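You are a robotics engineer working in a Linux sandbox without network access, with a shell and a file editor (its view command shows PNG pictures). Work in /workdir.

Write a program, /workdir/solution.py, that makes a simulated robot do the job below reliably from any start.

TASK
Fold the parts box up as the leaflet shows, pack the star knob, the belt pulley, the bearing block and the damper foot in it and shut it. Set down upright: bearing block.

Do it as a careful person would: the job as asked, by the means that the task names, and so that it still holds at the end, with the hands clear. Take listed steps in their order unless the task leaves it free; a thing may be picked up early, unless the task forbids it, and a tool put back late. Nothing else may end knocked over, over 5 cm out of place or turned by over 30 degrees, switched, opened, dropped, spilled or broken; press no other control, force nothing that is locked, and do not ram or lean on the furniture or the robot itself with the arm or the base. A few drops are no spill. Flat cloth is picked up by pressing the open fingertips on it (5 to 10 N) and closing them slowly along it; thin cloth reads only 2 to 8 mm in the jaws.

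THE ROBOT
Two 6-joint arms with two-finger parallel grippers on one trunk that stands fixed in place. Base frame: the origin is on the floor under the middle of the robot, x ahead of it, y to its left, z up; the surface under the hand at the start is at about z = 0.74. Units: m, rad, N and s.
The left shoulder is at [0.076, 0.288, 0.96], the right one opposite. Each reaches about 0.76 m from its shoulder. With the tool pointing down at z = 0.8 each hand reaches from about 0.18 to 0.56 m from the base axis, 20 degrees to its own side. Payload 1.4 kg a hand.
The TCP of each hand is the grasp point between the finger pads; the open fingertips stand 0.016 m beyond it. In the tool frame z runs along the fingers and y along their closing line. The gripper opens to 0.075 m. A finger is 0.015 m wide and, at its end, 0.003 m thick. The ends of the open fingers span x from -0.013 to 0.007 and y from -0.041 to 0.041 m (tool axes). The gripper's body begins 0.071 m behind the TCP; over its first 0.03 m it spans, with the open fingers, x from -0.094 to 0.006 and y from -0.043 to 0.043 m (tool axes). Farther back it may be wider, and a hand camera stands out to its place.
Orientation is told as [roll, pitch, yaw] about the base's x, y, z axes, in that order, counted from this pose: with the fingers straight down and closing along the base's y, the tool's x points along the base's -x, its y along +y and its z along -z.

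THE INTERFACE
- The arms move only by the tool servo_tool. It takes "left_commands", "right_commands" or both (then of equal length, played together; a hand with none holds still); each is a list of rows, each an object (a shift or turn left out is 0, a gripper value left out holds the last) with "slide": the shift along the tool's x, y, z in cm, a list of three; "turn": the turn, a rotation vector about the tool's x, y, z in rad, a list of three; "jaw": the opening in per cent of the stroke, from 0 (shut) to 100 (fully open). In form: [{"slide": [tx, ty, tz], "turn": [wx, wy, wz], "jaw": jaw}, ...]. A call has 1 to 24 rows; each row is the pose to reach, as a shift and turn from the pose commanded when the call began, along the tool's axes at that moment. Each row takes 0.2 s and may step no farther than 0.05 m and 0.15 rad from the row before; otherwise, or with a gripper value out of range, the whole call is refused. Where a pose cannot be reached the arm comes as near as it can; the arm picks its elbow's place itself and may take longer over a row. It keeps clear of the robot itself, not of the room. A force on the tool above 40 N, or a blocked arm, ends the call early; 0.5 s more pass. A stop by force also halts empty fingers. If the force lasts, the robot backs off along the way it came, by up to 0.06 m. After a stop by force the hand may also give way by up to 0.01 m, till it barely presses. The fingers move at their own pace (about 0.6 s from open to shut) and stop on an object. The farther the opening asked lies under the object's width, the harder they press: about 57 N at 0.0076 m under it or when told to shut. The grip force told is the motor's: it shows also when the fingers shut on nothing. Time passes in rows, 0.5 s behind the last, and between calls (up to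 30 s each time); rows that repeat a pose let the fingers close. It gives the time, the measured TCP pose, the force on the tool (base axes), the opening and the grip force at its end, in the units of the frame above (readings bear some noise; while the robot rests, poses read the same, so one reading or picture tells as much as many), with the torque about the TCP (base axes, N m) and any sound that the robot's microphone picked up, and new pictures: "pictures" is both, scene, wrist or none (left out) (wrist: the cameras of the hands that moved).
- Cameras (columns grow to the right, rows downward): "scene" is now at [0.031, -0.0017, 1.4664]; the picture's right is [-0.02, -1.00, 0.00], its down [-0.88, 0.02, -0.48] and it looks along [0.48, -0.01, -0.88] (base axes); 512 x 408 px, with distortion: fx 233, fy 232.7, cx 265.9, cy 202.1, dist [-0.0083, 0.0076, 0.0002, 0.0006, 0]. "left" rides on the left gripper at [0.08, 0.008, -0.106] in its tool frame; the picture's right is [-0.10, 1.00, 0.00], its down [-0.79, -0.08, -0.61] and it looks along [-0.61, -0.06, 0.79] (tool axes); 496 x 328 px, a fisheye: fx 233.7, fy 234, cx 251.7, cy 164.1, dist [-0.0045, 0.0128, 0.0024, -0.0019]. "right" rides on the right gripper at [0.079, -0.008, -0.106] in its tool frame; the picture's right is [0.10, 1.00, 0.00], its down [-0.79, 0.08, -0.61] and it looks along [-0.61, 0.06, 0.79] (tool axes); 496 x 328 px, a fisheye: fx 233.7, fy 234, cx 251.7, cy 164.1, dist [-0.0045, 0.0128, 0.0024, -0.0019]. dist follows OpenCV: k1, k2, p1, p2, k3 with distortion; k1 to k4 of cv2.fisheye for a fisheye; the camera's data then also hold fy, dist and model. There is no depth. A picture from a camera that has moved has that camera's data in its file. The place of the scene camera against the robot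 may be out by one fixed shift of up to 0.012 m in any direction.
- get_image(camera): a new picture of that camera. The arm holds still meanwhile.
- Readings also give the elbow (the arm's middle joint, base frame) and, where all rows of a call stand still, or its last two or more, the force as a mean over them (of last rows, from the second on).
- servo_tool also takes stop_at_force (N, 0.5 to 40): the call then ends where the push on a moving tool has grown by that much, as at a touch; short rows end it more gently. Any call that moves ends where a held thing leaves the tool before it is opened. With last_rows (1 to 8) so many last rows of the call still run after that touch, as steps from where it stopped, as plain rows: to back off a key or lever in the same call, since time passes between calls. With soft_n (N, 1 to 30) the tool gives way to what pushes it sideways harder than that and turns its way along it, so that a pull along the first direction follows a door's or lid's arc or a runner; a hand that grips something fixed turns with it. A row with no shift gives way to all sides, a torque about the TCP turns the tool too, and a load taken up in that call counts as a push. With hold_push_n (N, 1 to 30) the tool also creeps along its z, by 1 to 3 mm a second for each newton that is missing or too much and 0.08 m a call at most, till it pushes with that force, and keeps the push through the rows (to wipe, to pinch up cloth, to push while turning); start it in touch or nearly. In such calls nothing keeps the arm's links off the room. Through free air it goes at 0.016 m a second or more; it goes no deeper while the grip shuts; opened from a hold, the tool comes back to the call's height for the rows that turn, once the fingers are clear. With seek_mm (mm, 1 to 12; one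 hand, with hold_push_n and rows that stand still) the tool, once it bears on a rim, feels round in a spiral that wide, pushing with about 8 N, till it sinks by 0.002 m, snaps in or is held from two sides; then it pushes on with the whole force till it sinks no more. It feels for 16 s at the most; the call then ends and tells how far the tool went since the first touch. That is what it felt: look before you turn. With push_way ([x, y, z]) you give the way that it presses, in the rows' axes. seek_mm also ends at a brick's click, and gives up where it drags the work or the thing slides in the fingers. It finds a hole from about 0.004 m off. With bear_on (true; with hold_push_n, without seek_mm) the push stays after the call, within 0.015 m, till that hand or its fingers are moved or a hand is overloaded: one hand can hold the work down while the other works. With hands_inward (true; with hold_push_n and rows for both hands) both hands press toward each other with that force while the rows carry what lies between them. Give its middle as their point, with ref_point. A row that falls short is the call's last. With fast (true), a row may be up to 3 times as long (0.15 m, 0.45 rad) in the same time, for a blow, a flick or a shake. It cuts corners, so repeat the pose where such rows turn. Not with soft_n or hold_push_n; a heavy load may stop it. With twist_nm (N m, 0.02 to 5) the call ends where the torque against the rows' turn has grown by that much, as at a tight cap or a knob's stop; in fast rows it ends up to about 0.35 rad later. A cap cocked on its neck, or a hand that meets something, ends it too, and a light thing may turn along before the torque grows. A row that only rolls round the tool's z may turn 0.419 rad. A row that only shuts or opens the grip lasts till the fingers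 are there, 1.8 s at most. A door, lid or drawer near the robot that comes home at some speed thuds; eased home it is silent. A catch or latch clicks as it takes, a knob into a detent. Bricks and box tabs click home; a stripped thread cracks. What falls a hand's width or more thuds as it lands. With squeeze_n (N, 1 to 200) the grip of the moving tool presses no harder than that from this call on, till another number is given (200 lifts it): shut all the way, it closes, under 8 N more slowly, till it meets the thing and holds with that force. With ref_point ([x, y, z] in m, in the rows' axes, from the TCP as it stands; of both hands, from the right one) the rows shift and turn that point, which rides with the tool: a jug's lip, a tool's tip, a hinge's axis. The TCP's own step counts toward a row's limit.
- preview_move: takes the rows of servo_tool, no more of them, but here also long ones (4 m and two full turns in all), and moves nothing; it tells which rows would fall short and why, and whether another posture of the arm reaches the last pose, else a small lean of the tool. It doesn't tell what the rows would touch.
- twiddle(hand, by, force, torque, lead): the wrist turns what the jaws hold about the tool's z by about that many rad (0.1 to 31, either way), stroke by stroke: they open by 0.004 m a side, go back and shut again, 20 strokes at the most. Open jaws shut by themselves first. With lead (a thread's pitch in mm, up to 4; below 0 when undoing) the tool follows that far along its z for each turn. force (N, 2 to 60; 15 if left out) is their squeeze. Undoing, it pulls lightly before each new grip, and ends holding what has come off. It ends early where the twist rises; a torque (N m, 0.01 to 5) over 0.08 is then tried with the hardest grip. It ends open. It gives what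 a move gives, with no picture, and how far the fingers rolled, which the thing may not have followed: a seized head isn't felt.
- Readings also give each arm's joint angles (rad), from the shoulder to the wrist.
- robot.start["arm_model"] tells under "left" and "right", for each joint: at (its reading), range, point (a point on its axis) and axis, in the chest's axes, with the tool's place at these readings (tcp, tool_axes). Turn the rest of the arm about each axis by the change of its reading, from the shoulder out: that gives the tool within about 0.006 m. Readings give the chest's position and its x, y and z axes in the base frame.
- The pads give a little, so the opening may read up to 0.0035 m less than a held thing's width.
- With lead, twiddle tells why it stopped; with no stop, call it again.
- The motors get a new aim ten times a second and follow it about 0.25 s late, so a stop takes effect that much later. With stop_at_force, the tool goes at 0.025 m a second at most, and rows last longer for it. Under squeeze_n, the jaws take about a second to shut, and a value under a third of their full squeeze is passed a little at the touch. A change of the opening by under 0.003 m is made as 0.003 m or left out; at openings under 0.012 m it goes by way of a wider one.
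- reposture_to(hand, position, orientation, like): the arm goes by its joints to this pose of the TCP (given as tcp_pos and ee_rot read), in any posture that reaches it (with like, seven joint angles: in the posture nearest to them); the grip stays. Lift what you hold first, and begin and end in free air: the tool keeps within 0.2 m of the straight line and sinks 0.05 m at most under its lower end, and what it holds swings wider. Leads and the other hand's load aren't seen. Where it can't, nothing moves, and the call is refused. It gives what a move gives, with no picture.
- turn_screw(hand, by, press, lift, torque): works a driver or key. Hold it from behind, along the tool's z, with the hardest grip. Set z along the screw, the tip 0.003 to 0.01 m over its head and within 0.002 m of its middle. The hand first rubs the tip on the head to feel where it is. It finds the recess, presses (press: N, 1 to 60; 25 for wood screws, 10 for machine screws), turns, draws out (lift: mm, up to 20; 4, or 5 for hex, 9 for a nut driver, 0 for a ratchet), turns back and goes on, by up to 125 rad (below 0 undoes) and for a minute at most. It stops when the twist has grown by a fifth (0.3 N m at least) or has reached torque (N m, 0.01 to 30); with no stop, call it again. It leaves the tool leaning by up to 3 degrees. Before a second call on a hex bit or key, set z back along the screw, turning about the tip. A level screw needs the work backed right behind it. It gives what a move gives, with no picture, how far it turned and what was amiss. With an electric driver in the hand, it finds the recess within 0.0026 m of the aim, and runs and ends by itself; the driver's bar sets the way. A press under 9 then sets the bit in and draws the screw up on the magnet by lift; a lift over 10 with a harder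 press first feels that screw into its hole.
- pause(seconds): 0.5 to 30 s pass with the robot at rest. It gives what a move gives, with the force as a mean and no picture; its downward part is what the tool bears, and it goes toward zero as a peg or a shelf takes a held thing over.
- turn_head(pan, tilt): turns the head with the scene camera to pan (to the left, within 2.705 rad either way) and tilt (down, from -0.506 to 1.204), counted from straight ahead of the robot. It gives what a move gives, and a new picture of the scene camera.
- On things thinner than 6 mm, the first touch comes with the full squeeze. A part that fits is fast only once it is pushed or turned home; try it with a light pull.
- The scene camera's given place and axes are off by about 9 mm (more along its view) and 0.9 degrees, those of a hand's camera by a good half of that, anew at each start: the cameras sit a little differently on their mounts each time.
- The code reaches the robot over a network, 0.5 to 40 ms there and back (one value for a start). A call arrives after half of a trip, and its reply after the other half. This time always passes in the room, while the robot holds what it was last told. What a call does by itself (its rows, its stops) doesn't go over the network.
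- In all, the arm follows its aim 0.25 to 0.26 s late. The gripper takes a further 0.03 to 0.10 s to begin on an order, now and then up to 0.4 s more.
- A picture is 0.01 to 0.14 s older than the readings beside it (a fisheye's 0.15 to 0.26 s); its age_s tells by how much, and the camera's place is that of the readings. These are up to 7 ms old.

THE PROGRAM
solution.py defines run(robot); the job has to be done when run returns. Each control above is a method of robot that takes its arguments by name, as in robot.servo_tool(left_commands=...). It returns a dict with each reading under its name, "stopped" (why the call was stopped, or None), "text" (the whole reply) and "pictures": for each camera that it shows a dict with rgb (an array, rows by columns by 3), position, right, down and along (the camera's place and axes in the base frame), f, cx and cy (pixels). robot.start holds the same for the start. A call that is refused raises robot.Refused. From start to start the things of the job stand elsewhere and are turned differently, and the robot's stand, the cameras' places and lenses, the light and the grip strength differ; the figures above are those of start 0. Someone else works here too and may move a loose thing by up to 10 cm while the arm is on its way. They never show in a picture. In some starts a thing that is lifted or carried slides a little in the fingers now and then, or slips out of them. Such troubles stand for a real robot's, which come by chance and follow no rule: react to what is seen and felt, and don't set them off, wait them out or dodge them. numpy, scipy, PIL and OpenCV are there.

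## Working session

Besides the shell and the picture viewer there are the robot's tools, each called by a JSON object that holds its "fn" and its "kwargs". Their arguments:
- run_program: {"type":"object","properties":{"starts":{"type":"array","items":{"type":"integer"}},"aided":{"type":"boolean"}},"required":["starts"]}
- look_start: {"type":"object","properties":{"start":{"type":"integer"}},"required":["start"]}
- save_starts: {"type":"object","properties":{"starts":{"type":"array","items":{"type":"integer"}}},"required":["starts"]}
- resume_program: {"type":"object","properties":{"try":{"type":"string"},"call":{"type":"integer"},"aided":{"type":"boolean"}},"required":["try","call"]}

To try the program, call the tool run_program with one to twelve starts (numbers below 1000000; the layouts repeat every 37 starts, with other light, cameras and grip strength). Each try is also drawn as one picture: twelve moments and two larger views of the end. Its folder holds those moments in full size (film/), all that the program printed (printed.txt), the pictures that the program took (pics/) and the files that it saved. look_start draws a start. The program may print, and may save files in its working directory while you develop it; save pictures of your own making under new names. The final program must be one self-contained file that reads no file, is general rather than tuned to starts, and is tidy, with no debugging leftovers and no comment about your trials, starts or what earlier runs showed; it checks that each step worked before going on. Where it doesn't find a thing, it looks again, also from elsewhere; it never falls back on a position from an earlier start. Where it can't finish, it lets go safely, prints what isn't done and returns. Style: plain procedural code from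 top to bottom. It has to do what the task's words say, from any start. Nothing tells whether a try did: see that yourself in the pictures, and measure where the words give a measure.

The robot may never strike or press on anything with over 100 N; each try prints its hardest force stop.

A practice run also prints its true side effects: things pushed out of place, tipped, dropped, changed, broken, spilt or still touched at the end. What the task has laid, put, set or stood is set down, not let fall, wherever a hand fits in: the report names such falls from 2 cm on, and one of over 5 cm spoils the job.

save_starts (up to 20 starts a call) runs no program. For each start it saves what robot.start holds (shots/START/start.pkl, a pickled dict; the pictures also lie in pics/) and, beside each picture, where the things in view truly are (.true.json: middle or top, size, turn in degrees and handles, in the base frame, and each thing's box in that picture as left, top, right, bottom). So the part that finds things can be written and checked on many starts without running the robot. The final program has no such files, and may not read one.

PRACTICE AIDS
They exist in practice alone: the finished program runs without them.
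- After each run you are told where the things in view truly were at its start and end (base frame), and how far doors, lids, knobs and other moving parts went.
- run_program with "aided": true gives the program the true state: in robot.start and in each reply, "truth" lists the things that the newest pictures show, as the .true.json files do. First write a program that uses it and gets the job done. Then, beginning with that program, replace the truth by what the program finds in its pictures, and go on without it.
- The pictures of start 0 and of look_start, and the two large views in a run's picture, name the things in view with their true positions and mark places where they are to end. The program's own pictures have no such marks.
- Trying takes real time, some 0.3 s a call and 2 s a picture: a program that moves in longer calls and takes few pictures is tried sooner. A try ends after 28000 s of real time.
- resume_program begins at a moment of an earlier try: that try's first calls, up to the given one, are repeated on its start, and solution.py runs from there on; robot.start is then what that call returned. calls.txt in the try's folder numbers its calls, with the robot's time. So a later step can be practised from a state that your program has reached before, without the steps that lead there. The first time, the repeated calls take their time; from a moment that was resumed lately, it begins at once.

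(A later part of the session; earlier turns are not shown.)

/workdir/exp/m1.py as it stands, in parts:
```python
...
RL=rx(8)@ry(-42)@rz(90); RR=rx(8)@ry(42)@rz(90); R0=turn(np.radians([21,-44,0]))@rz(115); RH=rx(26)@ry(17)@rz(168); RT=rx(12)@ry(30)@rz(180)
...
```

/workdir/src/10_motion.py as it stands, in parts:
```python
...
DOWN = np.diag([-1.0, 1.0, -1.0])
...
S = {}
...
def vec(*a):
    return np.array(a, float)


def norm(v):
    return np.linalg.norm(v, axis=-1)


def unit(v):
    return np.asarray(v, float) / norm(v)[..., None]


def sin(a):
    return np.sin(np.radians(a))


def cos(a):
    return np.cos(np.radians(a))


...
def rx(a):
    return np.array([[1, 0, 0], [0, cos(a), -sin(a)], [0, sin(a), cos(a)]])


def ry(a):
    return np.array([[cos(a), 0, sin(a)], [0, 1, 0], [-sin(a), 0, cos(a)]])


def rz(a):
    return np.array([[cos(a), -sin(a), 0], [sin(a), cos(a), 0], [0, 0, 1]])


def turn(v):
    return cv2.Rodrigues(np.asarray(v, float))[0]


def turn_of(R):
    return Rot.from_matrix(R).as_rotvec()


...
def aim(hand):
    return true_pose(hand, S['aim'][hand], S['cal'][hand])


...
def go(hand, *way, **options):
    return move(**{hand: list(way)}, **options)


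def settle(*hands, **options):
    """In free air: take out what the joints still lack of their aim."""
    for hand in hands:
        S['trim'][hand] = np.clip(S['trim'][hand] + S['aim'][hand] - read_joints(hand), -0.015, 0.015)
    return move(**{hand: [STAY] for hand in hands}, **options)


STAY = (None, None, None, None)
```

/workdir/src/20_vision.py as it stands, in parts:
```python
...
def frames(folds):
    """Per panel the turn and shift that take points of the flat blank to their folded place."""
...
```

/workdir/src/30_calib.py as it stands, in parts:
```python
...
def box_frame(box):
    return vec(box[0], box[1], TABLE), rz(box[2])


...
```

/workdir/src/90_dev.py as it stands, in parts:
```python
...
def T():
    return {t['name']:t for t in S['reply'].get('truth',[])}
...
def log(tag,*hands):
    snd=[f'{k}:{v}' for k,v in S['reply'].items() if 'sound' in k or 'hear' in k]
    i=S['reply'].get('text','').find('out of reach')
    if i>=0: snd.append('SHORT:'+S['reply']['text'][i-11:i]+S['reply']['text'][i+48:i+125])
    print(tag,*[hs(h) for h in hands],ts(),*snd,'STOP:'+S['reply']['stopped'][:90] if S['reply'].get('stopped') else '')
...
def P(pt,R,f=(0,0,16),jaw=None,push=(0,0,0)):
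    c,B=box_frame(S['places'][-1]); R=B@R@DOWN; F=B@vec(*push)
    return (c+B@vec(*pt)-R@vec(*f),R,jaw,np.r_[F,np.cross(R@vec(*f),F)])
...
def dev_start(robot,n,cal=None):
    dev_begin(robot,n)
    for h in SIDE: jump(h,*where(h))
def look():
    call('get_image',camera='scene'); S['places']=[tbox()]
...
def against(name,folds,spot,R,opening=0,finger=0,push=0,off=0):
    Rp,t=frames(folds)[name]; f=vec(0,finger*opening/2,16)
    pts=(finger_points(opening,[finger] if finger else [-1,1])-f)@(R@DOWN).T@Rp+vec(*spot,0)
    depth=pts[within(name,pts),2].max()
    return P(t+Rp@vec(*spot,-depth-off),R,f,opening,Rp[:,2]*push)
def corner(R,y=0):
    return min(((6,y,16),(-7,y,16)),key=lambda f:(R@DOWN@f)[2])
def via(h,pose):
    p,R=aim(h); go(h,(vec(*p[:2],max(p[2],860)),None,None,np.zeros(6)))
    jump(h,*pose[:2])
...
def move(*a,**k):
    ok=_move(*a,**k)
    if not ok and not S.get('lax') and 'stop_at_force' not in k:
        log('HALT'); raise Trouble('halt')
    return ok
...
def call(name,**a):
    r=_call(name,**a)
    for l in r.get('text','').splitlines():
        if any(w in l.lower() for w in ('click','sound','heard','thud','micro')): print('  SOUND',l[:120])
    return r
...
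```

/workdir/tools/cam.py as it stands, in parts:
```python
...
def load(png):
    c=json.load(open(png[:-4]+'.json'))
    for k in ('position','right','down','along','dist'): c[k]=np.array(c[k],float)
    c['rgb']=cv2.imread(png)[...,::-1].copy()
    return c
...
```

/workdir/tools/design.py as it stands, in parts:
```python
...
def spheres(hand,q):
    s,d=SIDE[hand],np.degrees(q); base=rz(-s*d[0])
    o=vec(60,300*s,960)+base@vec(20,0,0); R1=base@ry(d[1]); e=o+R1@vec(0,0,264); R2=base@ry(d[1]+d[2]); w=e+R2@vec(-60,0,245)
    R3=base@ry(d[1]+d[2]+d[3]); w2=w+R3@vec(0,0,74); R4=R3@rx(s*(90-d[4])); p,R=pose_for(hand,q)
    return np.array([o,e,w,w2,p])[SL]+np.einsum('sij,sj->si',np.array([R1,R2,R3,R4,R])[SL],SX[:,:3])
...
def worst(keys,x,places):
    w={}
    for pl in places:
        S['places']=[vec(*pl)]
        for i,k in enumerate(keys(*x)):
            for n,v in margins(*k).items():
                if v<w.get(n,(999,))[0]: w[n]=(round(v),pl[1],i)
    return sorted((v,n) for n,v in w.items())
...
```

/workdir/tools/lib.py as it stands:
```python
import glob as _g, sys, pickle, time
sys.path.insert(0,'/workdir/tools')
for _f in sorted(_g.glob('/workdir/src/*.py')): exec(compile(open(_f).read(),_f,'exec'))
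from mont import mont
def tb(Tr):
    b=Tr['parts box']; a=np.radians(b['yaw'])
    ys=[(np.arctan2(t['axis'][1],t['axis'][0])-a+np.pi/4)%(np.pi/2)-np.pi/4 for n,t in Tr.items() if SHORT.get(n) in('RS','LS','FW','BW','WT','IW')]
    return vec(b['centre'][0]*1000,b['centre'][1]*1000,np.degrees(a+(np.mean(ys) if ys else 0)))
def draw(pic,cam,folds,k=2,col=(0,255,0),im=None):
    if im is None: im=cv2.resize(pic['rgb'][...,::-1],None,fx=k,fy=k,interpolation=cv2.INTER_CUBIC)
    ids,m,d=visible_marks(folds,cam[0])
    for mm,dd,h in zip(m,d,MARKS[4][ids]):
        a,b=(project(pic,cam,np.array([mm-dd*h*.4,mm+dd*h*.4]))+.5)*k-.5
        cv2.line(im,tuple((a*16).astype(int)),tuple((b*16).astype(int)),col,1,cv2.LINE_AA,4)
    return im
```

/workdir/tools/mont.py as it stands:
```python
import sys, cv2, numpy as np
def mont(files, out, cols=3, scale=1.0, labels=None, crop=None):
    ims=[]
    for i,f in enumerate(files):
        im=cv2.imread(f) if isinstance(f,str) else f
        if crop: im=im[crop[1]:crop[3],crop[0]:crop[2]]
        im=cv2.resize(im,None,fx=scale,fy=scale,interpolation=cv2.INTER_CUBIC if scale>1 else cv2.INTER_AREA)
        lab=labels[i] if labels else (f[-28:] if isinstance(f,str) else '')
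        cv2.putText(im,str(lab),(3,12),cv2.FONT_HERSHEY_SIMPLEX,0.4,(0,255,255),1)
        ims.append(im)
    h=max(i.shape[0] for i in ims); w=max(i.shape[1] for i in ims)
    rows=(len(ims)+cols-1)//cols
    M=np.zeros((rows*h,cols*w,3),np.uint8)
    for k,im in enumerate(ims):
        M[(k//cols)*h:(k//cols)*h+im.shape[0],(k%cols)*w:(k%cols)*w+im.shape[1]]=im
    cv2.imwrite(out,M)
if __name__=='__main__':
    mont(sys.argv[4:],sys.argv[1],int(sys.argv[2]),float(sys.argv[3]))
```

```bash
cd /workdir && for f in g0 g2 g3 g4 k0 k2 k3 m1 m3 n1; do echo "#### $f"; cat exp/$f.py; done; echo; cat tools/design.py tools/d8.py tools/b.sh
```

```text
#### g0
def holder(h,x,y,by=25,toward=None,yaw=90):
    R=lean(90+90*SIDE[h] if toward is None else toward,by,yaw)
    return lambda z=3,push=(0,0,0):P((x,y,z),R,jaw=0,push=push)
def side(s):
    w,h=('right','left') if s>0 else ('left','right'); name=w+' side'
    hold=holder(h,-45*s,0,28)
    f=(0,-15*s,16); R=lean(90-90*s,5,90)
    at=lambda x,z,R,fx=0,fz=0:P((s*x,0,z),R,f,30,(s*fx,0,fz))
    def arc(a,r,R,N,t,back=0): return at(86.5-back+r*cos(a)+1.5*sin(a),1.5+r*sin(a)-1.5*cos(a),R,-N*cos(a)-t*sin(a),-N*sin(a)+t*cos(a))
    move(**{h:[hold(80),hold(8)],w:[at(135,80,R),at(135,8,R)]})
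    go(h,hold(),hold(push=(0,0,-22)),step=10)
    for N in (18,22,26):
        go(w,at(135,8,R),at(135,0,R),at(135,0,R,0,-6),at(128,0,R,-10,-6),step=5)
        move(**{h:[hold(push=(s*N*.6,0,-28))],w:[at(128,0,R,-N,-5),*[arc(a,43,R,N,min(3,a*.3),1.5) for a in (3,12,20,28)],STAY,STAY,STAY]},step=4,pictures='wrist'); log('lift',w)
        move(**{h:[hold(push=(0,0,-22))],w:[arc(24,43,R,0,0),at(140,20,R)]},pictures='wrist'); log('free',w)
        if ang(name)>4.5: break
    R2=lean(90-90*s,35,90)
    go(w,at(140,6,R2),step=15)
    go(w,at(136,1.7,R2,0,-4),at(124,1.7,R2,-6,-3),arc(15,38,R2,3,2),arc(30,36,R2,2,3),step=5)
    go(w,*[arc(a,33,R2,0,5) for a in range(45,141,5)],step=10,pictures='wrist'); log('over',w)
    call('pause',seconds=6)
    go(w,*[arc(a,33,R2,0,0) for a in range(140,65,-10)],at(125,70,R2),step=10)
    go(h,hold(),hold(80)); look(); log('side done')
def ear(s,e,top=150):
    w,h=('right','left') if s>0 else ('left','right'); name=w+(' front ear' if e<0 else ' back ear')
    hold=holder(h,-40*s,-25*e,28)
    def arc(a,push=1,off=0,up=0):
        t=np.clip((a-50)/40,0,1)
        R=lean(90-s*(90+20+a*.3),30-8*t,90-35*s)
        p=against(name,{w+' side':82,name:a},(s*(96+20*t),e*(68.2+48-10*t)),R,push=push*1.0,off=off)
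        return (p[0]+[0,0,up],*p[1:])
    move(**{h:[hold(80),hold(8)],w:[arc(0,0,12,70),arc(0,0,12)]})
    go(h,hold(),hold(push=(0,0,-15)),step=10)
    for a0,a1 in ((0,30),(35,60),(65,90),(95,120),(125,top)):
        go(w,*[arc(a) for a in range(a0,a1+1,5)],step=10,pictures='wrist'); log(a1,w)
    call('pause',seconds=6)
    go(w,*[arc(a,0) for a in range(top,70,-15)],arc(70,0,0,60),step=15)
    go(h,hold(),hold(80)); look(); log('ear done')
#### g2
def front_tip(top=50):
    h='left'
    go('right',(aim('right')[0]+[0,-60,40],None,None,None)); park('right')
    R=rx(-15)@lean(180,3,90)
    at=lambda up,jaw:P((-86.5-(22+up)*.05,-38,23+up),R,(0,0,0),jaw)
    via(h,at(80,26)); go(h,at(60,26),at(0,26),step=15)
    go(h,at(0,0),STAY,STAY,STAY,squeeze_n=40)
    g=at(0,0)
    go(h,*[swung(g,(0,-71.6,0),rx(t),(0,0,3)) for t in np.linspace(0,top,5)],step=10); log(top,h)
    call('pause',seconds=3)
    go(h,*[swung(g,(0,-71.6,0),rx(t),(0,0,1)) for t in np.linspace(top,0,6)],step=15)
    go(h,at(0,26),STAY,STAY,at(70,26)); look(); log('tipped')
def front_roll(X=20):
    w,h='right','left'
    hold=holder(h,-38,32,25,toward=-158,yaw=43)
    R=ry(26)@lean(-90,8,180); g=50
    def on(f,r,i,s,push=2,off=0): return against('inner',{'front':f,'rim':r,'inner':i},(X,-121.5-s),R,np.clip(f*.6,14,46) if r<10 else 46,-1,push,off)
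    go(h,hold(90),hold(8)); go(h,hold(),hold(push=(0,0,-20)),step=10)
    via(w,P((X,-175,90),R,(0,-7,16),14))
    go(w,P((X,-175,15),R,(0,-7,16),14),step=15)
    go(w,*[on(*k) for k in ((22,2,2,29,0),(45,6,5,27),(70,8,7,30),(90,8,7,33),(92,15,12,33,4),(92,35,13,33,4),(92,55,14,33,4),(91,75,15,32,4),(90,92,21,30,4),(90,97,35,29,4))],step=6); log('up',w)
    R=ry(26)@lean(-90,0,180)
    go(w,P((X,-68.2,17),R,corner(R),46,(0,0,-3)),P((X,-68.2,3.5),R,corner(R),46,(0,-2,-2)),STAY,step=4,pictures='wrist'); log('down',w)
    S['lax']=True
    for g in (14,8,6,10.5):
        go(w,(None,None,g,None),STAY,STAY,STAY,pictures='wrist'); log(g,w); print(S['reply']['stopped'] or '')
    call('pause',seconds=2); look(); log('wait',w)
    go(w,(None,None,24,None),STAY,STAY); go(w,P((X,-68,80),R)); go(h,hold(),hold(80)); look(); log('done')
def run(robot):
    dev_start(robot,32); look()
    front_roll()
#### g3
def over(s,top=149,F=12):
    w,h=('right','left') if s>0 else ('left','right'); name=w+' side'
    hold=holder(h,-45*s,0,28)
    R=lean(90-90*s,25,90)
    def arc(a,push,off=0): return against(name,{name:a},(s*(86.5+35),0),R,0,0,push,off)
    go(h,hold(80)); go(w,P((s*110,0,80),R,jaw=0))
    go(h,hold(8),hold(),hold(push=(0,0,-20)),step=10)
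    go(w,arc(79,0,5),*[arc(a,4) for a in range(80,136,11)],arc(top,F),STAY,step=8); log(top,w)
    call('pause',seconds=6); look(); log('held',w)
    go(w,*[arc(a,0) for a in range(140,75,-10)],P((s*110,0,80),R),step=10)
    go(h,hold(),hold(80)); look(); log('side done')
def ear(s,e,top=148,side=88,first=-25):
    w,h=('right','left') if s>0 else ('left','right'); name=w+(' front ear' if e<0 else ' back ear')
    hold=holder(h,-40*s,-25*e,28)
    def arc(a,push=1,off=0,up=0):
        t=np.clip((a-50)/40,0,1)
        R=lean(90-s*(90+20+a*.3),30-8*t,90-35*s)
        p=against(name,{w+' side':side,name:a},(s*(96+20*t),e*(68.2+48-10*t)),R,push=push*1.0,off=off)
        return (p[0]+[0,0,up],*p[1:])
    move(**{h:[hold(80),hold(8)],w:[arc(first,0,10,70),arc(first,0,10)]})
    go(h,hold(),hold(push=(0,0,-15)),step=10)
    for a0,a1 in ((first,60),(65,top)):
        go(w,*[arc(a) for a in np.linspace(a0,a1,12)],step=10,pictures='wrist'); log(a1,w)
    call('pause',seconds=6)
    go(w,*[arc(a,0) for a in range(top,70,-15)],arc(70,0,0,60),step=15)
    go(h,hold(),hold(80)); look(); log('ear done')
def run(robot):
    dev_start(robot,32); look()
    over(-1); over(1); ear(1,-1); ear(-1,-1)
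#### g4
def run(robot):
    dev_start(robot,32); look()
    park('left')
    w='right'; R=lean(0,10,90)
    at=lambda z,f=0:P((0,-68,z),R,jaw=0,push=(0,0,-f))
    via(w,at(80)); go(w,at(50),at(47),step=10)
    for f in (5,10,15,20,25,30):
        go(w,at(46,f),STAY,pictures='wrist'); log(f,w)
    go(w,at(47),at(100),pictures='both'); look(); log('done')
#### k0
def side_grip(h,Y,by):
    R=rx(by)@rz(90); s=-SIDE[h]
    return lambda up=0,jaw=0:P((86.5*s,Y-up*.2,26+up),R,(0,0,0),jaw)
def take(h,at):
    via(h,at(80,26)); go(h,at(60,26),at(0,26),step=15)
    go(h,at(0,0),STAY,STAY,STAY,squeeze_n=40)
def leave(h,at):
    go(h,(None,None,26,None),STAY,STAY,at(70,26))
def back_ear(s,top=150):
    w='right' if s>0 else 'left'; name=w+' back ear'
    R=turn(np.radians([25,28,0] if s>0 else [3,-15,0]))@rz(78)
    def arc(a,push=1,off=0,up=0):
        p=against(name,{w+' side':89,name:a},(s*108,68.2+38),R,push=push*1.0,off=off)
        return (p[0]+[0,0,up],*p[1:])
    via(w,arc(-15,0,10,70)); go(w,arc(-15,0,10))
    go(w,*[arc(a) for a in np.linspace(-15,top,22)],step=10,pictures='wrist'); log(top,w)
    call('pause',seconds=6)
    go(w,*[arc(a,0) for a in range(top,70,-15)],arc(70,0,0,70),step=15)
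    look(); log('ear done')
#### k2
def wing_grip(s,f,jaw=None,hd=80,out=0): 
    return grip(('right' if s>0 else 'left')+' wing',f,(s*(104+out*sin(hd)),200+out*cos(hd)),-90-s*hd,s,jaw)
def raise_lid(hd=72):
    L=(*aim('left'),0,np.zeros(6)); pitch=lambda p,t:swung(p,(0,-73,0),rx(t))[:2]+p[2:]
    R0=turn(np.radians([32,46,0]))@rz(60); R1=box_frame(S['places'][-1])[1].T@wing_grip(1,{'back':90},20,hd)[1]@DOWN
    def fork(t,A,out=0,off=0):
        u=(A/90)**2; R=rx(-t)@R0@turn(turn_of(R0.T@R1)*u)
        p=against('right wing',{'back':A},(96-8*u,182+15*u),R,60-40*u,-1,min(A/10,1.5),off)
        return pitch((p[0]+[0,-out,0],*p[1:]),t)
    go('left',pitch(L,12),STAY,step=15)
    p=fork(12,0,45,6); via('right',(p[0]+[0,0,60],*p[1:]))
    go('right',p,fork(12,0,0,6),step=15,pictures='both'); log('at','right')
    steps=[(12,0),(12,8),(6,18),(0,30),(0,45),(0,60),(0,70),(0,80),(0,90)]
    move(left=[pitch(L,t) for t,A in steps],right=[fork(t,A) for t,A in steps],step=15,pictures='both'); log('up','left','right')
    S['lax']=True
    go('right',wing_grip(1,{'back':90},14,hd)); go('right',(None,None,0,None),STAY,STAY,STAY,squeeze_n=40); log('grip','right')
    call('pause',seconds=4)
    go('left',(None,None,26,None),STAY,STAY); go('left',(L[0]+[-20,20,90],None,None,None),pictures='both'); log('left off','right')
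def left_wing(top=125):
    f=lambda a:{'back':90,'left wing':a}
    jump('left',*wing_grip(-1,f(0),30,68,60)[:2])
    go('left',wing_grip(-1,f(0),30,68,50),wing_grip(-1,f(0),30,68),step=15,pictures='both'); log('at','left')
    go('left',(None,None,0,None),STAY,STAY,STAY,squeeze_n=40); log('grip','left')
    go('left',*[wing_grip(-1,f(a),0,68) for a in np.linspace(0,top,10)],STAY,step=15,pictures='both'); log('swung','left','right')
    call('pause',seconds=5)
    go('left',*[wing_grip(-1,f(a),0,68) for a in np.linspace(top,70,4)],wing_grip(-1,f(70),20,68),STAY,wing_grip(-1,f(70),20,68,50),step=15,pictures='both'); log('left wing done')
def run(robot):
    dev_start(robot,32); look()
    S['jaw']['left']=0
    park('right'); raise_lid(); left_wing()
#### k3
def flap_grip(f,jaw=None,out=0,X=-42,hd=38):
    return grip('flap',f,(X-out*sin(hd),270+out*cos(hd)),-90+hd,-1,jaw)
def right_wing(top=115,hd=72):
    f=lambda a:{'back':82,'lid':8,'right wing':a}
    p=aim('left'); go('left',(p[0]+[-30,40,70],None,None,None))
    jump('left',*flap_grip(f(0),30,55)[:2])
    go('left',flap_grip(f(0),30,45),flap_grip(f(0),30),step=15,pictures='both'); log('at','left')
    S['lax']=True
    go('left',(None,None,0,None),STAY,STAY,STAY,squeeze_n=40); log('grip','left')
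    go('right',*[wing_grip(1,{'back':90,'right wing':a},0,hd) for a in np.linspace(0,top,10)],STAY,step=15,pictures='both'); log('swung','left','right')
    call('pause',seconds=5)
    f=lambda a:{'back':90,'right wing':a}
    go('right',*[wing_grip(1,f(a),0,hd) for a in np.linspace(top,65,4)],wing_grip(1,f(65),20,hd),STAY,wing_grip(1,f(65),20,hd,50),step=15,pictures='both'); log('right wing done')
    park('right')
def flap(top=120):
    steps=[dict(back=82-30*t,lid=8-8*t,flap=top*t) for t in np.linspace(0,1,10)]
    go('left',*[flap_grip(f,0) for f in steps],STAY,step=15,pictures='both'); log('flap','left')
    call('pause',seconds=5)
    f=dict(back=52,flap=70)
    go('left',flap_grip({**f,'flap':95},0),flap_grip(f,0),flap_grip(f,24),STAY,flap_grip(f,24,50),step=15,pictures='both'); log('flap done')
    park('left'); look(); log('end')
def run(robot):
    dev_start(robot,32); S['places']=[vec(372,96,-89)]
    S['jaw']['right']=0
    right_wing(); flap()
#### m1
def lid_folds(A,w=60,fl=60):
    b=min(A,90); return {'back':b,'lid':A-b,'left wing':w,'right wing':w,'flap':fl}
def straddle(s,A,w,R,u=90,g=45,down=0,inward=0,off=0):
    f=lid_folds(A,w); c,B=box_frame(S['places'][-1])
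    p,Rt,_,_=against('lid',f,(s*50,114.8+u),R,g,s,0,off)
    Rw,t=frames(f)[('right' if s>0 else 'left')+' wing']
    tips=np.array([[x,-s*g/2,16] for x in (6,-7)]); pts=(p+tips@Rt.T-c)@B
    depth=((pts-t)@Rw)[:,2].max()
    p=p-B[:,0]*depth/Rw[0,2]
    Fs=[B@frames(f)['lid'][0][:,2]*down,B@Rw[:,2]*inward]
    return p,Rt,g,sum(np.r_[F,np.cross(Rt@vec(0,k*g/2,16),F)] for F,k in zip(Fs,(s,-s)))
def lid_push(A,R,X=-55,u=75,g=45,down=2,off=0):
    return against('lid',lid_folds(A),(X,114.8+u),R,g,-1,down,off)
def tuck(Y,z,R,X=25,F=0):
    return P((X,Y,z),R,vec(6,2.6*np.sign((R@DOWN)[1,1]),16),0,(0,F,0))
def wall_grip(s,Y,R,up=0,jaw=0,down=0):
    p=P((86.5*s,Y,28),R,(0,0,0),jaw,(0,0,-down)); return (p[0]-p[1][:,2]*up,*p[1:])
def blend(R0,R1,t): return R0@turn(turn_of(R0.T@R1)*np.clip(t,0,1))
def rim_hold(R,X=30,up=0,down=0):
    return P((X,-68,45+up),R,corner(R),0,(0,0,-down))
RL=rx(8)@ry(-42)@rz(90); RR=rx(8)@ry(42)@rz(90); R0=turn(np.radians([21,-44,0]))@rz(115); RH=rx(26)@ry(17)@rz(168); RT=rx(12)@ry(30)@rz(180)
def raise_up():
    go('right',(None,None,0,None)); via('right',rim_hold(RH,21,60)); go('right',rim_hold(RH,21,10),rim_hold(RH,21),rim_hold(RH,21,0,18),step=10)
    at=lambda A,F=3,off=0:lid_push(A,blend(R0,RL,(A-45)/70),np.interp(A,[70,115],[-68,-55]),np.interp(A,[70,115],[63,80]),np.interp(A,[70,115],[0,45]),F,off)
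    p=at(33,0,6); p=(p[0]+[0,60,0],*p[1:]); go('left',(None,None,0,None)); via('left',p)
    go('left',at(33,0,6),step=15)
    go('left',*[at(A) for A in np.linspace(40,120,9)],step=15,pictures='both'); log('up','left','right')
    go('right',rim_hold(RH,21),rim_hold(RH,21,15),step=10); log('hold off')
def wings_in(w0=60):
    p=straddle(1,120,w0-15,RR,off=8); go('right',(aim('right')[0]+[0,-110,30],None,None,None)); 
    go('right',(p[0]-p[1][:,2]*50,*p[1:]),p,step=20)
    two=lambda A,w,d,i:{'left':straddle(-1,A,w,RL,down=d,inward=i),'right':straddle(1,A,w,RR,down=d,inward=i)}
    def play(*ks,**o):
        ks=[two(*k) for k in ks]; move(left=[k['left'] for k in ks],right=[k['right'] for k in ks],**o)
    play((121,w0-10,1,0),step=10); settle('left','right',pictures='both'); log('at','left','right')
    play((122,80,1,2),(123,98,1,4.5),(123,98,1,4.5),step=6,pictures='both'); log('wings','left','right')
    play((132,98,1,4.5),(140,98,1,4.5),(148,96,1.3,4),step=6,pictures='both'); log('entered','left','right')
    play((153,80,2,0),(156,80,2,0),step=6,pictures='both'); log('low','left','right')
    go('left',straddle(-1,156,80,RL,70,down=5),step=8)
    p=aim('right'); go('right',(p[0]+[0,-30,40],None,0,np.zeros(6)),step=15,pictures='both'); log('right off','left')
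def tuck_in():
    hold=lambda A,F:straddle(-1,A,80,RL,70,down=F)
    go('right',(tuck(-100,100,RT)[0]+[0,-40,0],RT if 0 else tuck(-100,100,RT)[1],0,None),tuck(-100,52,RT),step=20); settle('right',pictures='both'); log('at','right')
    move(left=[hold(157,5),hold(158,8),hold(158,8)],right=[tuck(-80,52,RT),tuck(-68,51,RT,F=4),tuck(-59,50,RT,F=5)],step=5,pictures='both'); log('tucked','left','right')
    move(left=[hold(163,8),hold(168,8)],right=[tuck(-59,50,RT,F=5),tuck(-60,50,RT,F=5)],step=4,pictures='both'); log('lower','left','right')
    go('right',tuck(-75,52,RT),tuck(-95,70,RT),step=8,pictures='both'); log('off','left')
    p=aim('left')
    go('left',lid_push(168,RL,-50,70,45,0,15),step=10,pictures='both'); log('left off')
def run(robot):
    dev_start(robot,32); look(); S['lax']=True
    at=side_grip('left',-10,0); take('left',at); S['places']=[vec(385,100,-90)]; go('left',at(),STAY,step=15); settle('left'); leave('left',at); look(); log('placed')
    raise_up(); wings_in(); tuck_in()
#### m3
def lid_folds(A,w=60,fl=60):
    b=min(A,90); return {'back':b,'lid':A-b,'left wing':w,'right wing':w,'flap':fl}
def blend(R0,R1,t): return R0@turn(turn_of(R0.T@R1)*np.clip(t,0,1))
def front_grip(R,X,out=0,jaw=0,down=0):
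    p=P((X,-68.2,29),R,corner(R),jaw,(0,0,-down)); return (p[0]-p[1][:,2]*out,*p[1:])
def lid_push(A,R,X,u,g,F=2,off=0,finger=-1):
    return against('lid',lid_folds(A),(X,114.8+u),R,g,finger,F,off)
def flap_press(A,w,R,g,r=8,down=3,inward=0,X=None):
    f=lid_folds(A,w); c,B=box_frame(S['places'][-1])
    p,Rt,_,_=against('flap',f,(X or -45,247.1+r),R,g,-1)
    Rw,t=frames(f)['left wing']
    if X is None:
        pts=(p+np.array([[x,g/2,16] for x in (6,-7)])@Rt.T-c)@B
        p=p-B[:,0]*((pts-t)@Rw)[:,2].max()/Rw[0,2]
    return p,Rt,g,sum(np.r_[F,np.cross(Rt@vec(0,k*g/2,16),F)] for F,k in ((vec(0,0,-down),-1),(B[:,0]*inward,1)))
def wing_push(A,w,R,F=0,off=0):
    return against('right wing',lid_folds(A,w),(81.7+23,114.8+92),R,0,0,F,off)
def tuck(Y,z,R,X=-25,F=0):
    return P((X,Y,z),R,vec(6,2.6*np.sign((R@DOWN)[1,1]),16),0,(0,F,0))
#### n1
def run(robot):
    dev_start(robot,32); look(); park('left')
    h='right'; Z=np.zeros(6); lam=20
    for n,spot,w,psi in (('bearing block',(-35,24),26,0),('damper foot',(38,24),42,60),('belt pulley',(-38,-28),44,70),('star knob',(38,-26),41,70)):
        def at(z,j):
            c=vec(*t['centre'][:2],0)*1000+np.r_[S['err'][:2],0]
            yaw=(t['yaw']+90)%180-90 if n=='bearing block' else (t['yaw']-40)%60+40 if n=='star knob' else psi
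            return (c+[0,0,744+z],rz(yaw)@ry(-lam)@DOWN,j,Z)
        if n not in T(): park(h); look()
        t=T()[n]; g=min(75,w+20)
        go(h,at(100,g),at(60,g),pictures='wrist'); t=T()[n]; go(h,at(60,g)); settle(h); go(h,at(23,g),step=15)
        go(h,at(23,0),STAY,STAY,STAY,STAY,squeeze_n=25); print(n,gap(h),force(h),where(h)[0]-aim(h)[0])
        go(h,at(110,0),step=20)
        put=lambda z,j:P((*spot,3+z),rz(90+30)@ry(-lam),(0,0,0),j)
        go(h,put(110,0),put(40,0)); settle(h)
        go(h,put(22,0),STAY,step=8,pictures='wrist'); log('down',h)
        g=gap(h)+10; go(h,put(23,g),STAY,put(110,g),pictures='both')
    park(h); look(); log('end')

from lib import *
SL,SX,SBOX=pickle.load(open('/workdir/v/spheres.pkl','rb'))
S.update(cal={h:np.zeros(15) for h in SIDE},places=[vec(400,100,-90)])
def spheres(hand,q):
    s,d=SIDE[hand],np.degrees(q); base=rz(-s*d[0])
    o=vec(60,300*s,960)+base@vec(20,0,0); R1=base@ry(d[1]); e=o+R1@vec(0,0,264); R2=base@ry(d[1]+d[2]); w=e+R2@vec(-60,0,245)
    R3=base@ry(d[1]+d[2]+d[3]); w2=w+R3@vec(0,0,74); R4=R3@rx(s*(90-d[4])); p,R=pose_for(hand,q)
    return np.array([o,e,w,w2,p])[SL]+np.einsum('sij,sj->si',np.array([R1,R2,R3,R4,R])[SL],SX[:,:3])
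def grid(*a): return np.stack(np.meshgrid(*a),-1).reshape(-1,3)
BODY=np.vstack([grid(np.linspace(-94,6,7),np.linspace(-45,45,7),[-71]),grid(np.linspace(-94,6,7),[-55,55],[-85,-110]),grid([-94,6],np.linspace(-45,45,5),[-90,-110]),grid([30,65,102],[-20,0,20],[-95,-130])])
def hand_points(opening,h0=6):
    h,u,v=[a.ravel() for a in np.meshgrid(np.arange(h0,86,5),np.linspace(0,1,6),[0,1])]
    return np.vstack([BODY]+[np.stack([6-u*(13+h),s*(opening/2+v*(2.6+0.27*h)),16-h],1) for s in (1,-1)])
def panel_gap(pts,folds,skip=()):
    best=(99,'')
    for n,(R,t) in frames(folds).items():
        if n in skip or (abs(R[2,2]-1)<1e-6 and abs(t[2])<1e-6): continue
        a=(pts-t)@R; o=np.array(PANELS[n][3],float)
        if n=='inner': o=o[[0,1,10,11]]
        way=unit(np.roll(o,-1,0)-o); d=a[:,None,:2]-o
        out=np.maximum(-(way[:,0]*d[...,1]-way[:,1]*d[...,0]).min(1),0)
        best=min(best,(np.hypot(out,a[:,2]-1.5).min()-1.5,n))
    return best
def margins(poses,folds=None,skip={}):
    "poses {hand:(p,R,opening,..)} -> dict of margins in mm"
    m={}; sp={}
    c,B=box_frame(S['places'][-1])
    for h,(p,R,j,*rest) in poses.items():
        q,room=joints_for(h,p,R); k=h[0]
        lim=np.minimum(q-LIMITS[:,0],LIMITS[:,1]-q); lim[2]=9
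        m[k+'q%d'%(lim.argmin()+1)]=np.degrees(lim.min())*2-10
        w=p-R@vec(44,0,166.3)-vec(60,300*SIDE[h],960); ph=q[1:4].sum()
        m[k+'reach']=516.2-np.hypot(np.hypot(*w[:2])-20-74*np.sin(ph),w[2]-74*np.cos(ph))-15
        sp[h]=spheres(h,q+give(h,q,rest[0]) if rest and rest[0] is not None else q)
        m[k+'plate']=(norm(sp[h]-np.clip(sp[h],[-300,-500,SBOX[1]],[SBOX[0],500,SBOX[2]]))-SX[:,3])[2:].min()-8
        m[k+'table']=min((p+BODY@R.T)[:,2].min(),(spheres(h,q)[:,2]-SX[:,3])[:21].min())-TABLE-20
        if folds is not None:
            g,n=panel_gap((p+hand_points(j or 0)@R.T-c)@B,folds,skip.get(h,())); m[k+':'+n]=(g-4)*3
    if len(sp)==2: m['arms']=(norm(sp['left'][:,None]-sp['right'])-SX[:,3][:,None]-SX[:,3]).min()-12
    return m
def worst(keys,x,places):
    w={}
    for pl in places:
        S['places']=[vec(*pl)]
        for i,k in enumerate(keys(*x)):
            for n,v in margins(*k).items():
                if v<w.get(n,(999,))[0]: w[n]=(round(v),pl[1],i)
    return sorted((v,n) for n,v in w.items())
def search(keys,lo,hi,places,n=500,seed=0,cap=40):
    rng=np.random.default_rng(seed); lo,hi=vec(*lo),vec(*hi)
    def sc(x):
        w=worst(keys,x,places); v=np.minimum([a[0][0] for a in w],cap); return -8*np.log(np.exp(-v/8).sum())
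    pop=[(sc(x),tuple(x)) for x in rng.uniform(lo,hi,(n//3,len(lo)))]
    for i in range(2*n//3):
        pop=sorted(pop)[-5:]; x=np.clip(pop[rng.integers(5)][1]+rng.normal(size=len(lo))*(hi-lo)*.15*(1-i/(.7*n))*(rng.random(len(lo))<.5),lo,hi); pop.append((sc(x),tuple(x)))
    x=np.round(max(pop)[1]); print(x,worst(keys,x,places)[:4]); return x
from design import *
F={'left side':90,'right side':90,'left front ear':90,'right front ear':90,'front':90,'rim':90,'inner':90,'left back ear':90,'right back ear':90,'back':90}
exec(open('/workdir/exp/m3.py').read())
def show(tag,keys,x=(),bx=370): print(tag,*[' | '+' '.join(f'{n}{v[0]}@{v[2]}' for v,n in worst(keys,x,[(bx,y,-90)])[:3]) for y in (50,120,200)])
RL=rx(8)@rz(-14)@ry(-40)@rz(90); R0=turn(np.radians([21,-44,0]))@rz(115)
S['places']=[vec(370,100,-90)]
for A in (116,125,140,155):
    p,R,g,_=flap_press(A,96,RL,55); c,B=box_frame(S['places'][-1]); Rw,t=frames(lid_folds(A,96))['left wing']
    print(A,((p+R@vec(0,27.5,16)-c)@B-t)@Rw+[81.7,-114.8,0],(p+R@vec(0,-27.5,16)-c)@B)
def keys(l,X):
    H=front_grip(ry(l)@rz(180),X,down=5)
    ks=[(lid_push(A,blend(R0,RL,(A-45)/60),-64,u,g),A) for A,u,g in ((33,63,0),(60,75,0),(85,100,30),(100,115,62),(114,130,62))]+[(flap_press(118,60,RL,62,X=-64),118)]
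    return [({'right':H,'left':k},{**F,**lid_folds(A,50)},{'right':['front','rim','inner','right front ear'],'left':['lid','flap']}) for k,A in ks]
for x in ((35,45),(40,40),(35,55)): show(x,keys,x)
def keys(p,l,yaw):
    R=rx(p)@ry(l)@rz(yaw)
    return [({'right':wing_push(A,w,R,i),'left':flap_press(A,w,RL,55,inward=i)},{**F,**lid_folds(A,w)},{'right':['right wing'],'left':['left wing','flap']}) for A,w,i in ((120,50,0),(125,98,4),(140,98,4),(153,95,4))]
for x in ((8,40,90),(8,50,90),(20,40,90)): show(x,keys,x)
def keys(p,l,yaw):
    R=rx(p)@ry(l)@rz(yaw); RR=rx(8)@ry(40)@rz(90)
    return [({'left':tuck(Y,z,R,-25,f),'right':lid_push(A,RR,45,60,0,8,0,0)},{**F,**lid_folds(A,90,fl)},{'left':['flap','rim','inner','front','lid'],'right':['lid']}) for Y,z,f,A,fl in ((-95,52,0,158,55),(-59,50,5,158,100),(-60,50,5,168,100))]
for x in ((12,-30,0),(12,-20,0),(12,-40,0)): show(x,keys,x)
#!/bin/bash
cd /workdir; f=""; for x in "$@"; do f="$f exp/$x.py"; done; cat src/*.py $f > solution.py; python -m py_compile solution.py
```

```bash
cd /workdir && cat > exp/m4.py <<'EOF'
def lid_folds(A,w=60,fl=60):
    b=min(A,90); return {'back':b,'lid':A-b,'left wing':w,'right wing':w,'flap':fl}
def blend(R0,R1,t): return R0@turn(turn_of(R0.T@R1)*np.clip(t,0,1))
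def spot(name,f,x,y,z=0):
    R,t=frames(f)[name]; return t+R@vec(x,y,z)
def front_grip(R,X,out=0,jaw=0,down=0):
    p=P((X,-68.2,29),R,corner(R),jaw,(0,0,-down)); return (p[0]-p[1][:,2]*out,*p[1:])
def lid_push(A,R,X,u,g,F=2,off=0,finger=-1):
    return against('lid',lid_folds(A),(X,114.8+u),R,g,finger,F,off)
def astride(A,w,down=3,inward=0,ahead=4,X=-48,u=98,d=22,pitch=5,up=0):
    f=lid_folds(A,w); c,B=box_frame(S['places'][-1])
    a=spot('lid',f,X,247.1)+[0,-ahead,up]; b=spot('left wing',f,-81.7-d,114.8+u)
    y=unit(b-a); x=unit(np.cross(y,np.cross(vec(0,-cos(pitch),-sin(pitch)),y))); R=B@np.stack([x,y,np.cross(x,y)],1); g=norm(b-a)
    return c+B@(a+b)/2-R[:,2]*16,R,g,sum(np.r_[F,np.cross(R@vec(0,k*g/2,16),F)] for F,k in ((vec(0,0,-down),-1),(B[:,0]*inward,1)))
def wing_push(A,w,R,F=0,off=0):
    return against('right wing',lid_folds(A,w),(81.7+22,114.8+95),R,0,0,F,off)
def tuck(Y,z,R,X=-25,F=0):
    return P((X,Y,z),R,vec(6,2.6*np.sign((R@DOWN)[1,1]),16),0,(0,F,0))
R0=turn(np.radians([21,-44,0]))@rz(115); RL=rx(5)@ry(-45)@rz(90); RR=rx(8)@ry(45)@rz(90); RH=ry(35)@rz(180); RT=rx(12)@ry(-35)
def over_ridge(A,ahead,down,forward=0,X=-52):
    return P(spot('lid',lid_folds(A),X,247.1)+[0,-ahead,0],RL,(0,-30,16),60,(0,-forward,-down))
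def raise_keys():
    return [lid_push(A,blend(R0,RL,(A-45)/50),X,u,g,F) for A,X,u,g,F in ((40,-66,55,0,1),(55,-66,60,0,2),(70,-64,72,0,2),(85,-60,92,20,2),(98,-56,112,50,2),(106,-52,124,60,1.5))]+[over_ridge(111,-6,0,1.5),over_ridge(112,6,3,1),over_ridge(114,5,3.5)]
EOF
cat > tools/d9.py <<'EOF'
from design import *
F={'left side':90,'right side':90,'left front ear':90,'right front ear':90,'front':90,'rim':90,'inner':90,'left back ear':90,'right back ear':90,'back':90}
exec(open('/workdir/exp/m4.py').read())
def show(tag,keys,x=(),bx=375): print(tag,*[' | '+' '.join(f'{n}{v[0]}@{v[2]}' for v,n in worst(keys,x,[(bx,y,-90)])[:3]) for y in (50,120,200)])
S['places']=[vec(375,100,-90)]
for A,w in ((118,45),(126,50),(126,98),(140,98),(150,98)):
    p,R,g,_=astride(A,w); B=rz(-90); Q=B.T@R@DOWN; print(A,w,round(g),Q[:,2]*100,Q[:,0]*100)
def keys(l,X):
    H=front_grip(ry(l)@rz(180),X,down=5)
    return [({'right':H,'left':k},{**F,**lid_folds(A,55)},{'right':['front','rim','inner','right front ear'],'left':['lid','flap']}) for k,A in zip(raise_keys(),(40,55,70,85,98,106,111,112,114))]
for x in ((35,35),(35,45),(40,55)): show(x,keys,x)
def keys(p,l,yaw):
    R=rx(p)@ry(l)@rz(yaw)
    return [({'right':wing_push(A,w,R,i),'left':astride(A,w,inward=i)},{**F,**lid_folds(A,w)},{'right':['right wing'],'left':['left wing','flap','lid']}) for A,w,i in ((124,50,0),(126,98,4),(140,98,4),(153,95,4))]
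for x in ((8,45,90),(8,35,90),(20,40,90)): show(x,keys,x)
def keys(p,l,yaw):
    R=rx(p)@ry(l)@rz(yaw)
    return [({'left':tuck(Y,z,R,-25,f),'right':lid_push(A,RR,45,55,0,8,0,0)},{**F,**lid_folds(A,90,fl)},{'left':['flap','rim','inner','front','lid'],'right':['lid']}) for Y,z,f,A,fl in ((-95,52,0,158,55),(-59,50,5,158,100),(-60,50,5,168,100))]
for x in ((12,-35,0),): show(x,keys,x)
EOF
cd tools && python d9.py; cat ../runs/065*/printed.txt | cut -c1-200 | head -30; cat ../tools/show.py
```

```text
118 45 63 [-60.4  -6.9  79.4] [ 3.4 99.3 11.2]
126 50 63 [-62.   -6.8  78.2] [ 8.4 98.5 15.3]
126 98 53 [-79.3  -5.3  60.7] [ 1.7 99.4 11. ]
140 98 54 [-78.9  -5.4  61.2] [13.3 95.7 25.6]
150 98 54 [-77.4  -5.5  63.1] [21.8 91.2 34.7]
(35, 35)  | l:left wing-16@0 r:flap-16@8 ltable40@0  | l:left wing-16@0 r:flap-16@8 ltable40@0  | l:left wing-16@0 r:flap-16@8 lq429@4
(35, 45)  | l:left wing-16@0 r:flap-16@8 ltable40@0  | l:left wing-16@0 r:flap-16@8 ltable40@0  | l:left wing-16@0 r:flap-16@8 lq429@4
(40, 55)  | l:left wing-16@0 r:flap-11@8 r:right side26@0  | l:left wing-16@0 r:flap-11@8 r:right side26@0  | l:left wing-16@0 r:flap-11@8 r:right side26@0
(8, 45, 90)  | r:lid-1@2 l:left side56@3 lq563@1  | r:lid-1@2 l:left side56@3 lq561@1  | r:lid-1@2 lq438@1 l:left side56@3
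(8, 35, 90)  | r:lid-7@1 l:left side56@3 lq563@1  | r:lid-7@1 l:left side56@3 lq561@1  | r:lid-7@1 lq438@1 l:left side56@3
(20, 40, 90)  | r:lid-4@2 rplate52@3 l:left side56@3  | r:lid-4@2 rplate52@3 l:left side56@3  | r:lid-4@2 lq438@1 rplate52@3
(12, -35, 0)  | lplate26@0 arms31@2 r:right wing34@0  | lplate26@0 arms33@2 r:right wing34@0  | lplate26@0 r:right wing34@0 arms36@2
45 l e[-8.8 -8.3 10.2] F[ 0  1 -1] g0 [384 106 -89] LS92 RBE86 LBE88 BW45 FL64 LW72 RW66 
60 l e[-8.8 -9.7  8.8] F[-1  2 -2] g0 [385 104 -90 z743 t1] LS92 RBE87 LBE88 WT89 BW57 LID2 FL64 LW72 RW66 
75 l e[ -6.9 -11.    7.3] F[-1  2  0] g6 [362 90 -90 z746 t3] LS92 RBE87 LBE88 WT89 BW58 LID2 FL64 LW72 RW66 
90 l e[ -7.3 -12.1   5.5] F[-1  3  0] g20 [343 72 -93] LS92 RBE85 LBE88 FW89 WT89 BW38 FL64 LW73 RW66 
105 l e[ -8.2 -13.7   3.4] F[ 0 -2  0] g35 [343 72 -93] RS90 LS92 RBE85 LBE88 FW89 WT89 BW38 FL64 LW73 
120 l e[ -9.2 -12.    3.8] F[ 0  2 -1] g45 [343 72 -93] RS90 LS92 RBE85 LBE88 FW89 WT89 BW38 FL64 LW73 
135 l e[-10.1 -11.2   4. ] F[ 0  3 -1] g45 [343 72 -93] RS90 LS92 RBE85 LBE88 FW89 WT89 BW38 FL64 LW73 
import sys,glob,os; sys.path.insert(0,'/workdir/tools')
from mont import *
# show.py run cam i,j,k [cols scale crop]
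run=sorted(glob.glob(f'/workdir/runs/{sys.argv[1]}*'))[-1] if sys.argv[1]!='last' else max(glob.glob('/workdir/runs/*'),key=lambda d:int(os.path.basename(d).split('_')[0]))
fs=sorted(glob.glob(f'{run}/pics/*{sys.argv[2]}.png'),key=lambda f:int(os.path.basename(f).split('_')[0]))
print(run,len(fs))
if ':' in sys.argv[3]: fs=eval(f'fs[{sys.argv[3]}]')
else: fs=[fs[int(i)] for i in sys.argv[3].split(',')]
cols=int(sys.argv[4]) if len(sys.argv)>4 else 3; sc=float(sys.argv[5]) if len(sys.argv)>5 else 1
crop=[int(v) for v in sys.argv[6].split(',')] if len(sys.argv)>6 else None
mont([cv2.imread(f) if 'scene' in f else cv2.imread(f)[::-1,::-1].copy() for f in fs],'/workdir/v/a.png',cols,sc,labels=[os.path.basename(f) for f in fs],crop=crop)
```

```bash
cd /workdir && ls runs | tail -5 && ls runs/065*/ runs/065*/film | head -40; python - <<'EOF'
import pickle,numpy as np
SL,SX,SBOX=pickle.load(open('/workdir/v/spheres.pkl','rb'))
np.set_printoptions(precision=0,suppress=True)
print(SX[SL==4])
EOF
```

```text
061_start32
062_start32
063_start32
064_start32
065_start32
runs/065_start32/:
calls.txt
film
film.png
pics
printed.txt
solution.py

runs/065_start32/film:
00_374s.png
01_394s.png
02_415s.png
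03_447s.png
04_449s.png
05_455s.png
06_456s.png
07_458s.png
08_459s.png
09_462s.png
10_463s.png
11_463s.png
[[ -86.  -60.  -55.    9.]
 [ -95.  -27.  -91.    4.]
 [ -91.   58.  -58.    8.]
 [ -98.   17.  -95.    4.]
 [   1.  -62.  -45.    5.]
 [   7.  -51.  -73.    5.]
 [ -30.   62.  -28.    5.]
 [   5.   58.  -55.    7.]
 [ -48.   -0. -147.   27.]
 [  38.    6. -124.    5.]
 [  93.    1. -123.    9.]
 [  75.   -5. -104.    5.]
 [ -55.   -5.  -12.    3.]
 [   5.   41.   10.    5.]
 [   3.  -42.    8.    7.]]
```

View /workdir/runs/065_start32/film/06_456s.png

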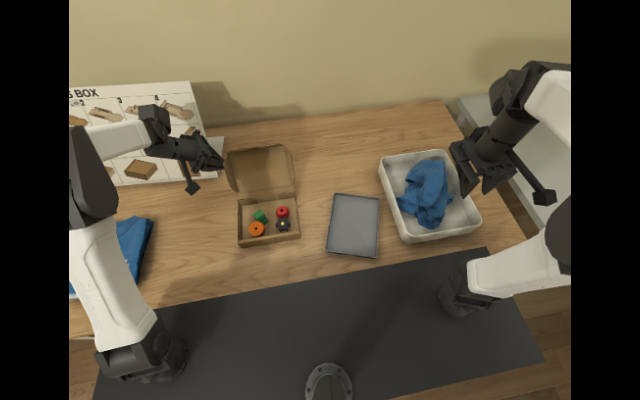

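```bash
cd /workdir && cat > exp/m5.py <<'EOF'
def raise_up():
    g=lambda **k:front_grip(RH,42,**k)
    via('right',g(out=70,jaw=26)); go('right',g(out=40,jaw=26)); settle('right'); go('right',g(jaw=26),step=12)
    go('right',g(),STAY,STAY,STAY,squeeze_n=40); go('right',g(down=5)); log('held','right')
    p=lid_push(33,R0,-66,55,0,0,6); go('left',(None,None,0,None)); via('left',(p[0]+[0,60,0],*p[1:]))
    go('left',p,step=15); settle('left')
    ks=raise_keys()
    for a,b in ((0,3),(3,6),(6,7),(7,9)):
        go('left',*ks[a:b],step=12,pictures='wrist'); log(b,'left','right')
    go('right',g(jaw=26),STAY,STAY); go('right',g(out=30,jaw=26),(g(out=30)[0]+[-10,-110,20],None,0,None),step=20,pictures='scene'); log('right off','left')
def wings_in(w0=64):
    p=wing_push(124,w0-5,RR,0,10)
    move(left=[astride(118,w0-15),astride(124,w0-8)],right=[(p[0]+[-20,-50,20],*p[1:]),p],step=20,pictures='scene'); log('at','left','right'); settle('right')
    def play(*ks): move(left=[astride(A,w,2.5,F,ah) for A,w,F,ah in ks],right=[wing_push(A,w,RR,F) for A,w,F,ah in ks],step=6,pictures='scene')
    play((124,w0,0,4),(125,80,2,4),(126,98,4,4),(126,98,4,4)); log('wings','left','right')
    play((135,98,4,3),(143,98,4,0),(150,96,4,-4)); log('entered','left','right')
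    play((153,80,0,-6),(155,75,0,-6)); log('low','left','right')
def tuck_in():
    hold=lambda A,F,off=0:lid_push(A,RR,45,55,0,F,off,0)
    p=aim('right'); go('right',(p[0]+[20,-25,35],None,None,np.zeros(6)),hold(155,0,20),hold(155,0,4),hold(157,4),step=15,pictures='scene'); log('right on','left','right')
    p=aim('left'); go('left',(p[0]+[0,20,25],None,None,np.zeros(6)),(p[0]+[-50,40,30],None,0,None),tuck(-105,85,RT),tuck(-100,52,RT),step=20); settle('left',pictures='scene'); log('left at','left','right')
    move(right=[hold(157,4),hold(158,6),hold(158,6)],left=[tuck(-80,52,RT),tuck(-68,51,RT,F=4),tuck(-59,50,RT,F=5)],step=5,pictures='scene'); log('tucked','left','right')
    move(right=[hold(163,7),hold(169,8)],left=[tuck(-59,50,RT,F=5),tuck(-60,50,RT,F=5)],step=4,pictures='scene'); log('lower','left','right')
    go('left',tuck(-75,52,RT),tuck(-95,70,RT),step=8,pictures='scene'); log('off','right')
    go('right',hold(175,10),hold(180,15),STAY,step=4,pictures='scene'); log('shut','right')
    call('pause',seconds=6)
    go('right',hold(180,0),hold(180,0,60),step=10,pictures='scene'); log('free')
    call('pause',seconds=10); look(); log('later')
def run(robot):
    dev_start(robot,32); look(); S['lax']=True
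    raise_up(); wings_in(); tuck_in()
EOF
tools/b.sh m4 m5
```

```text
(no output)
```

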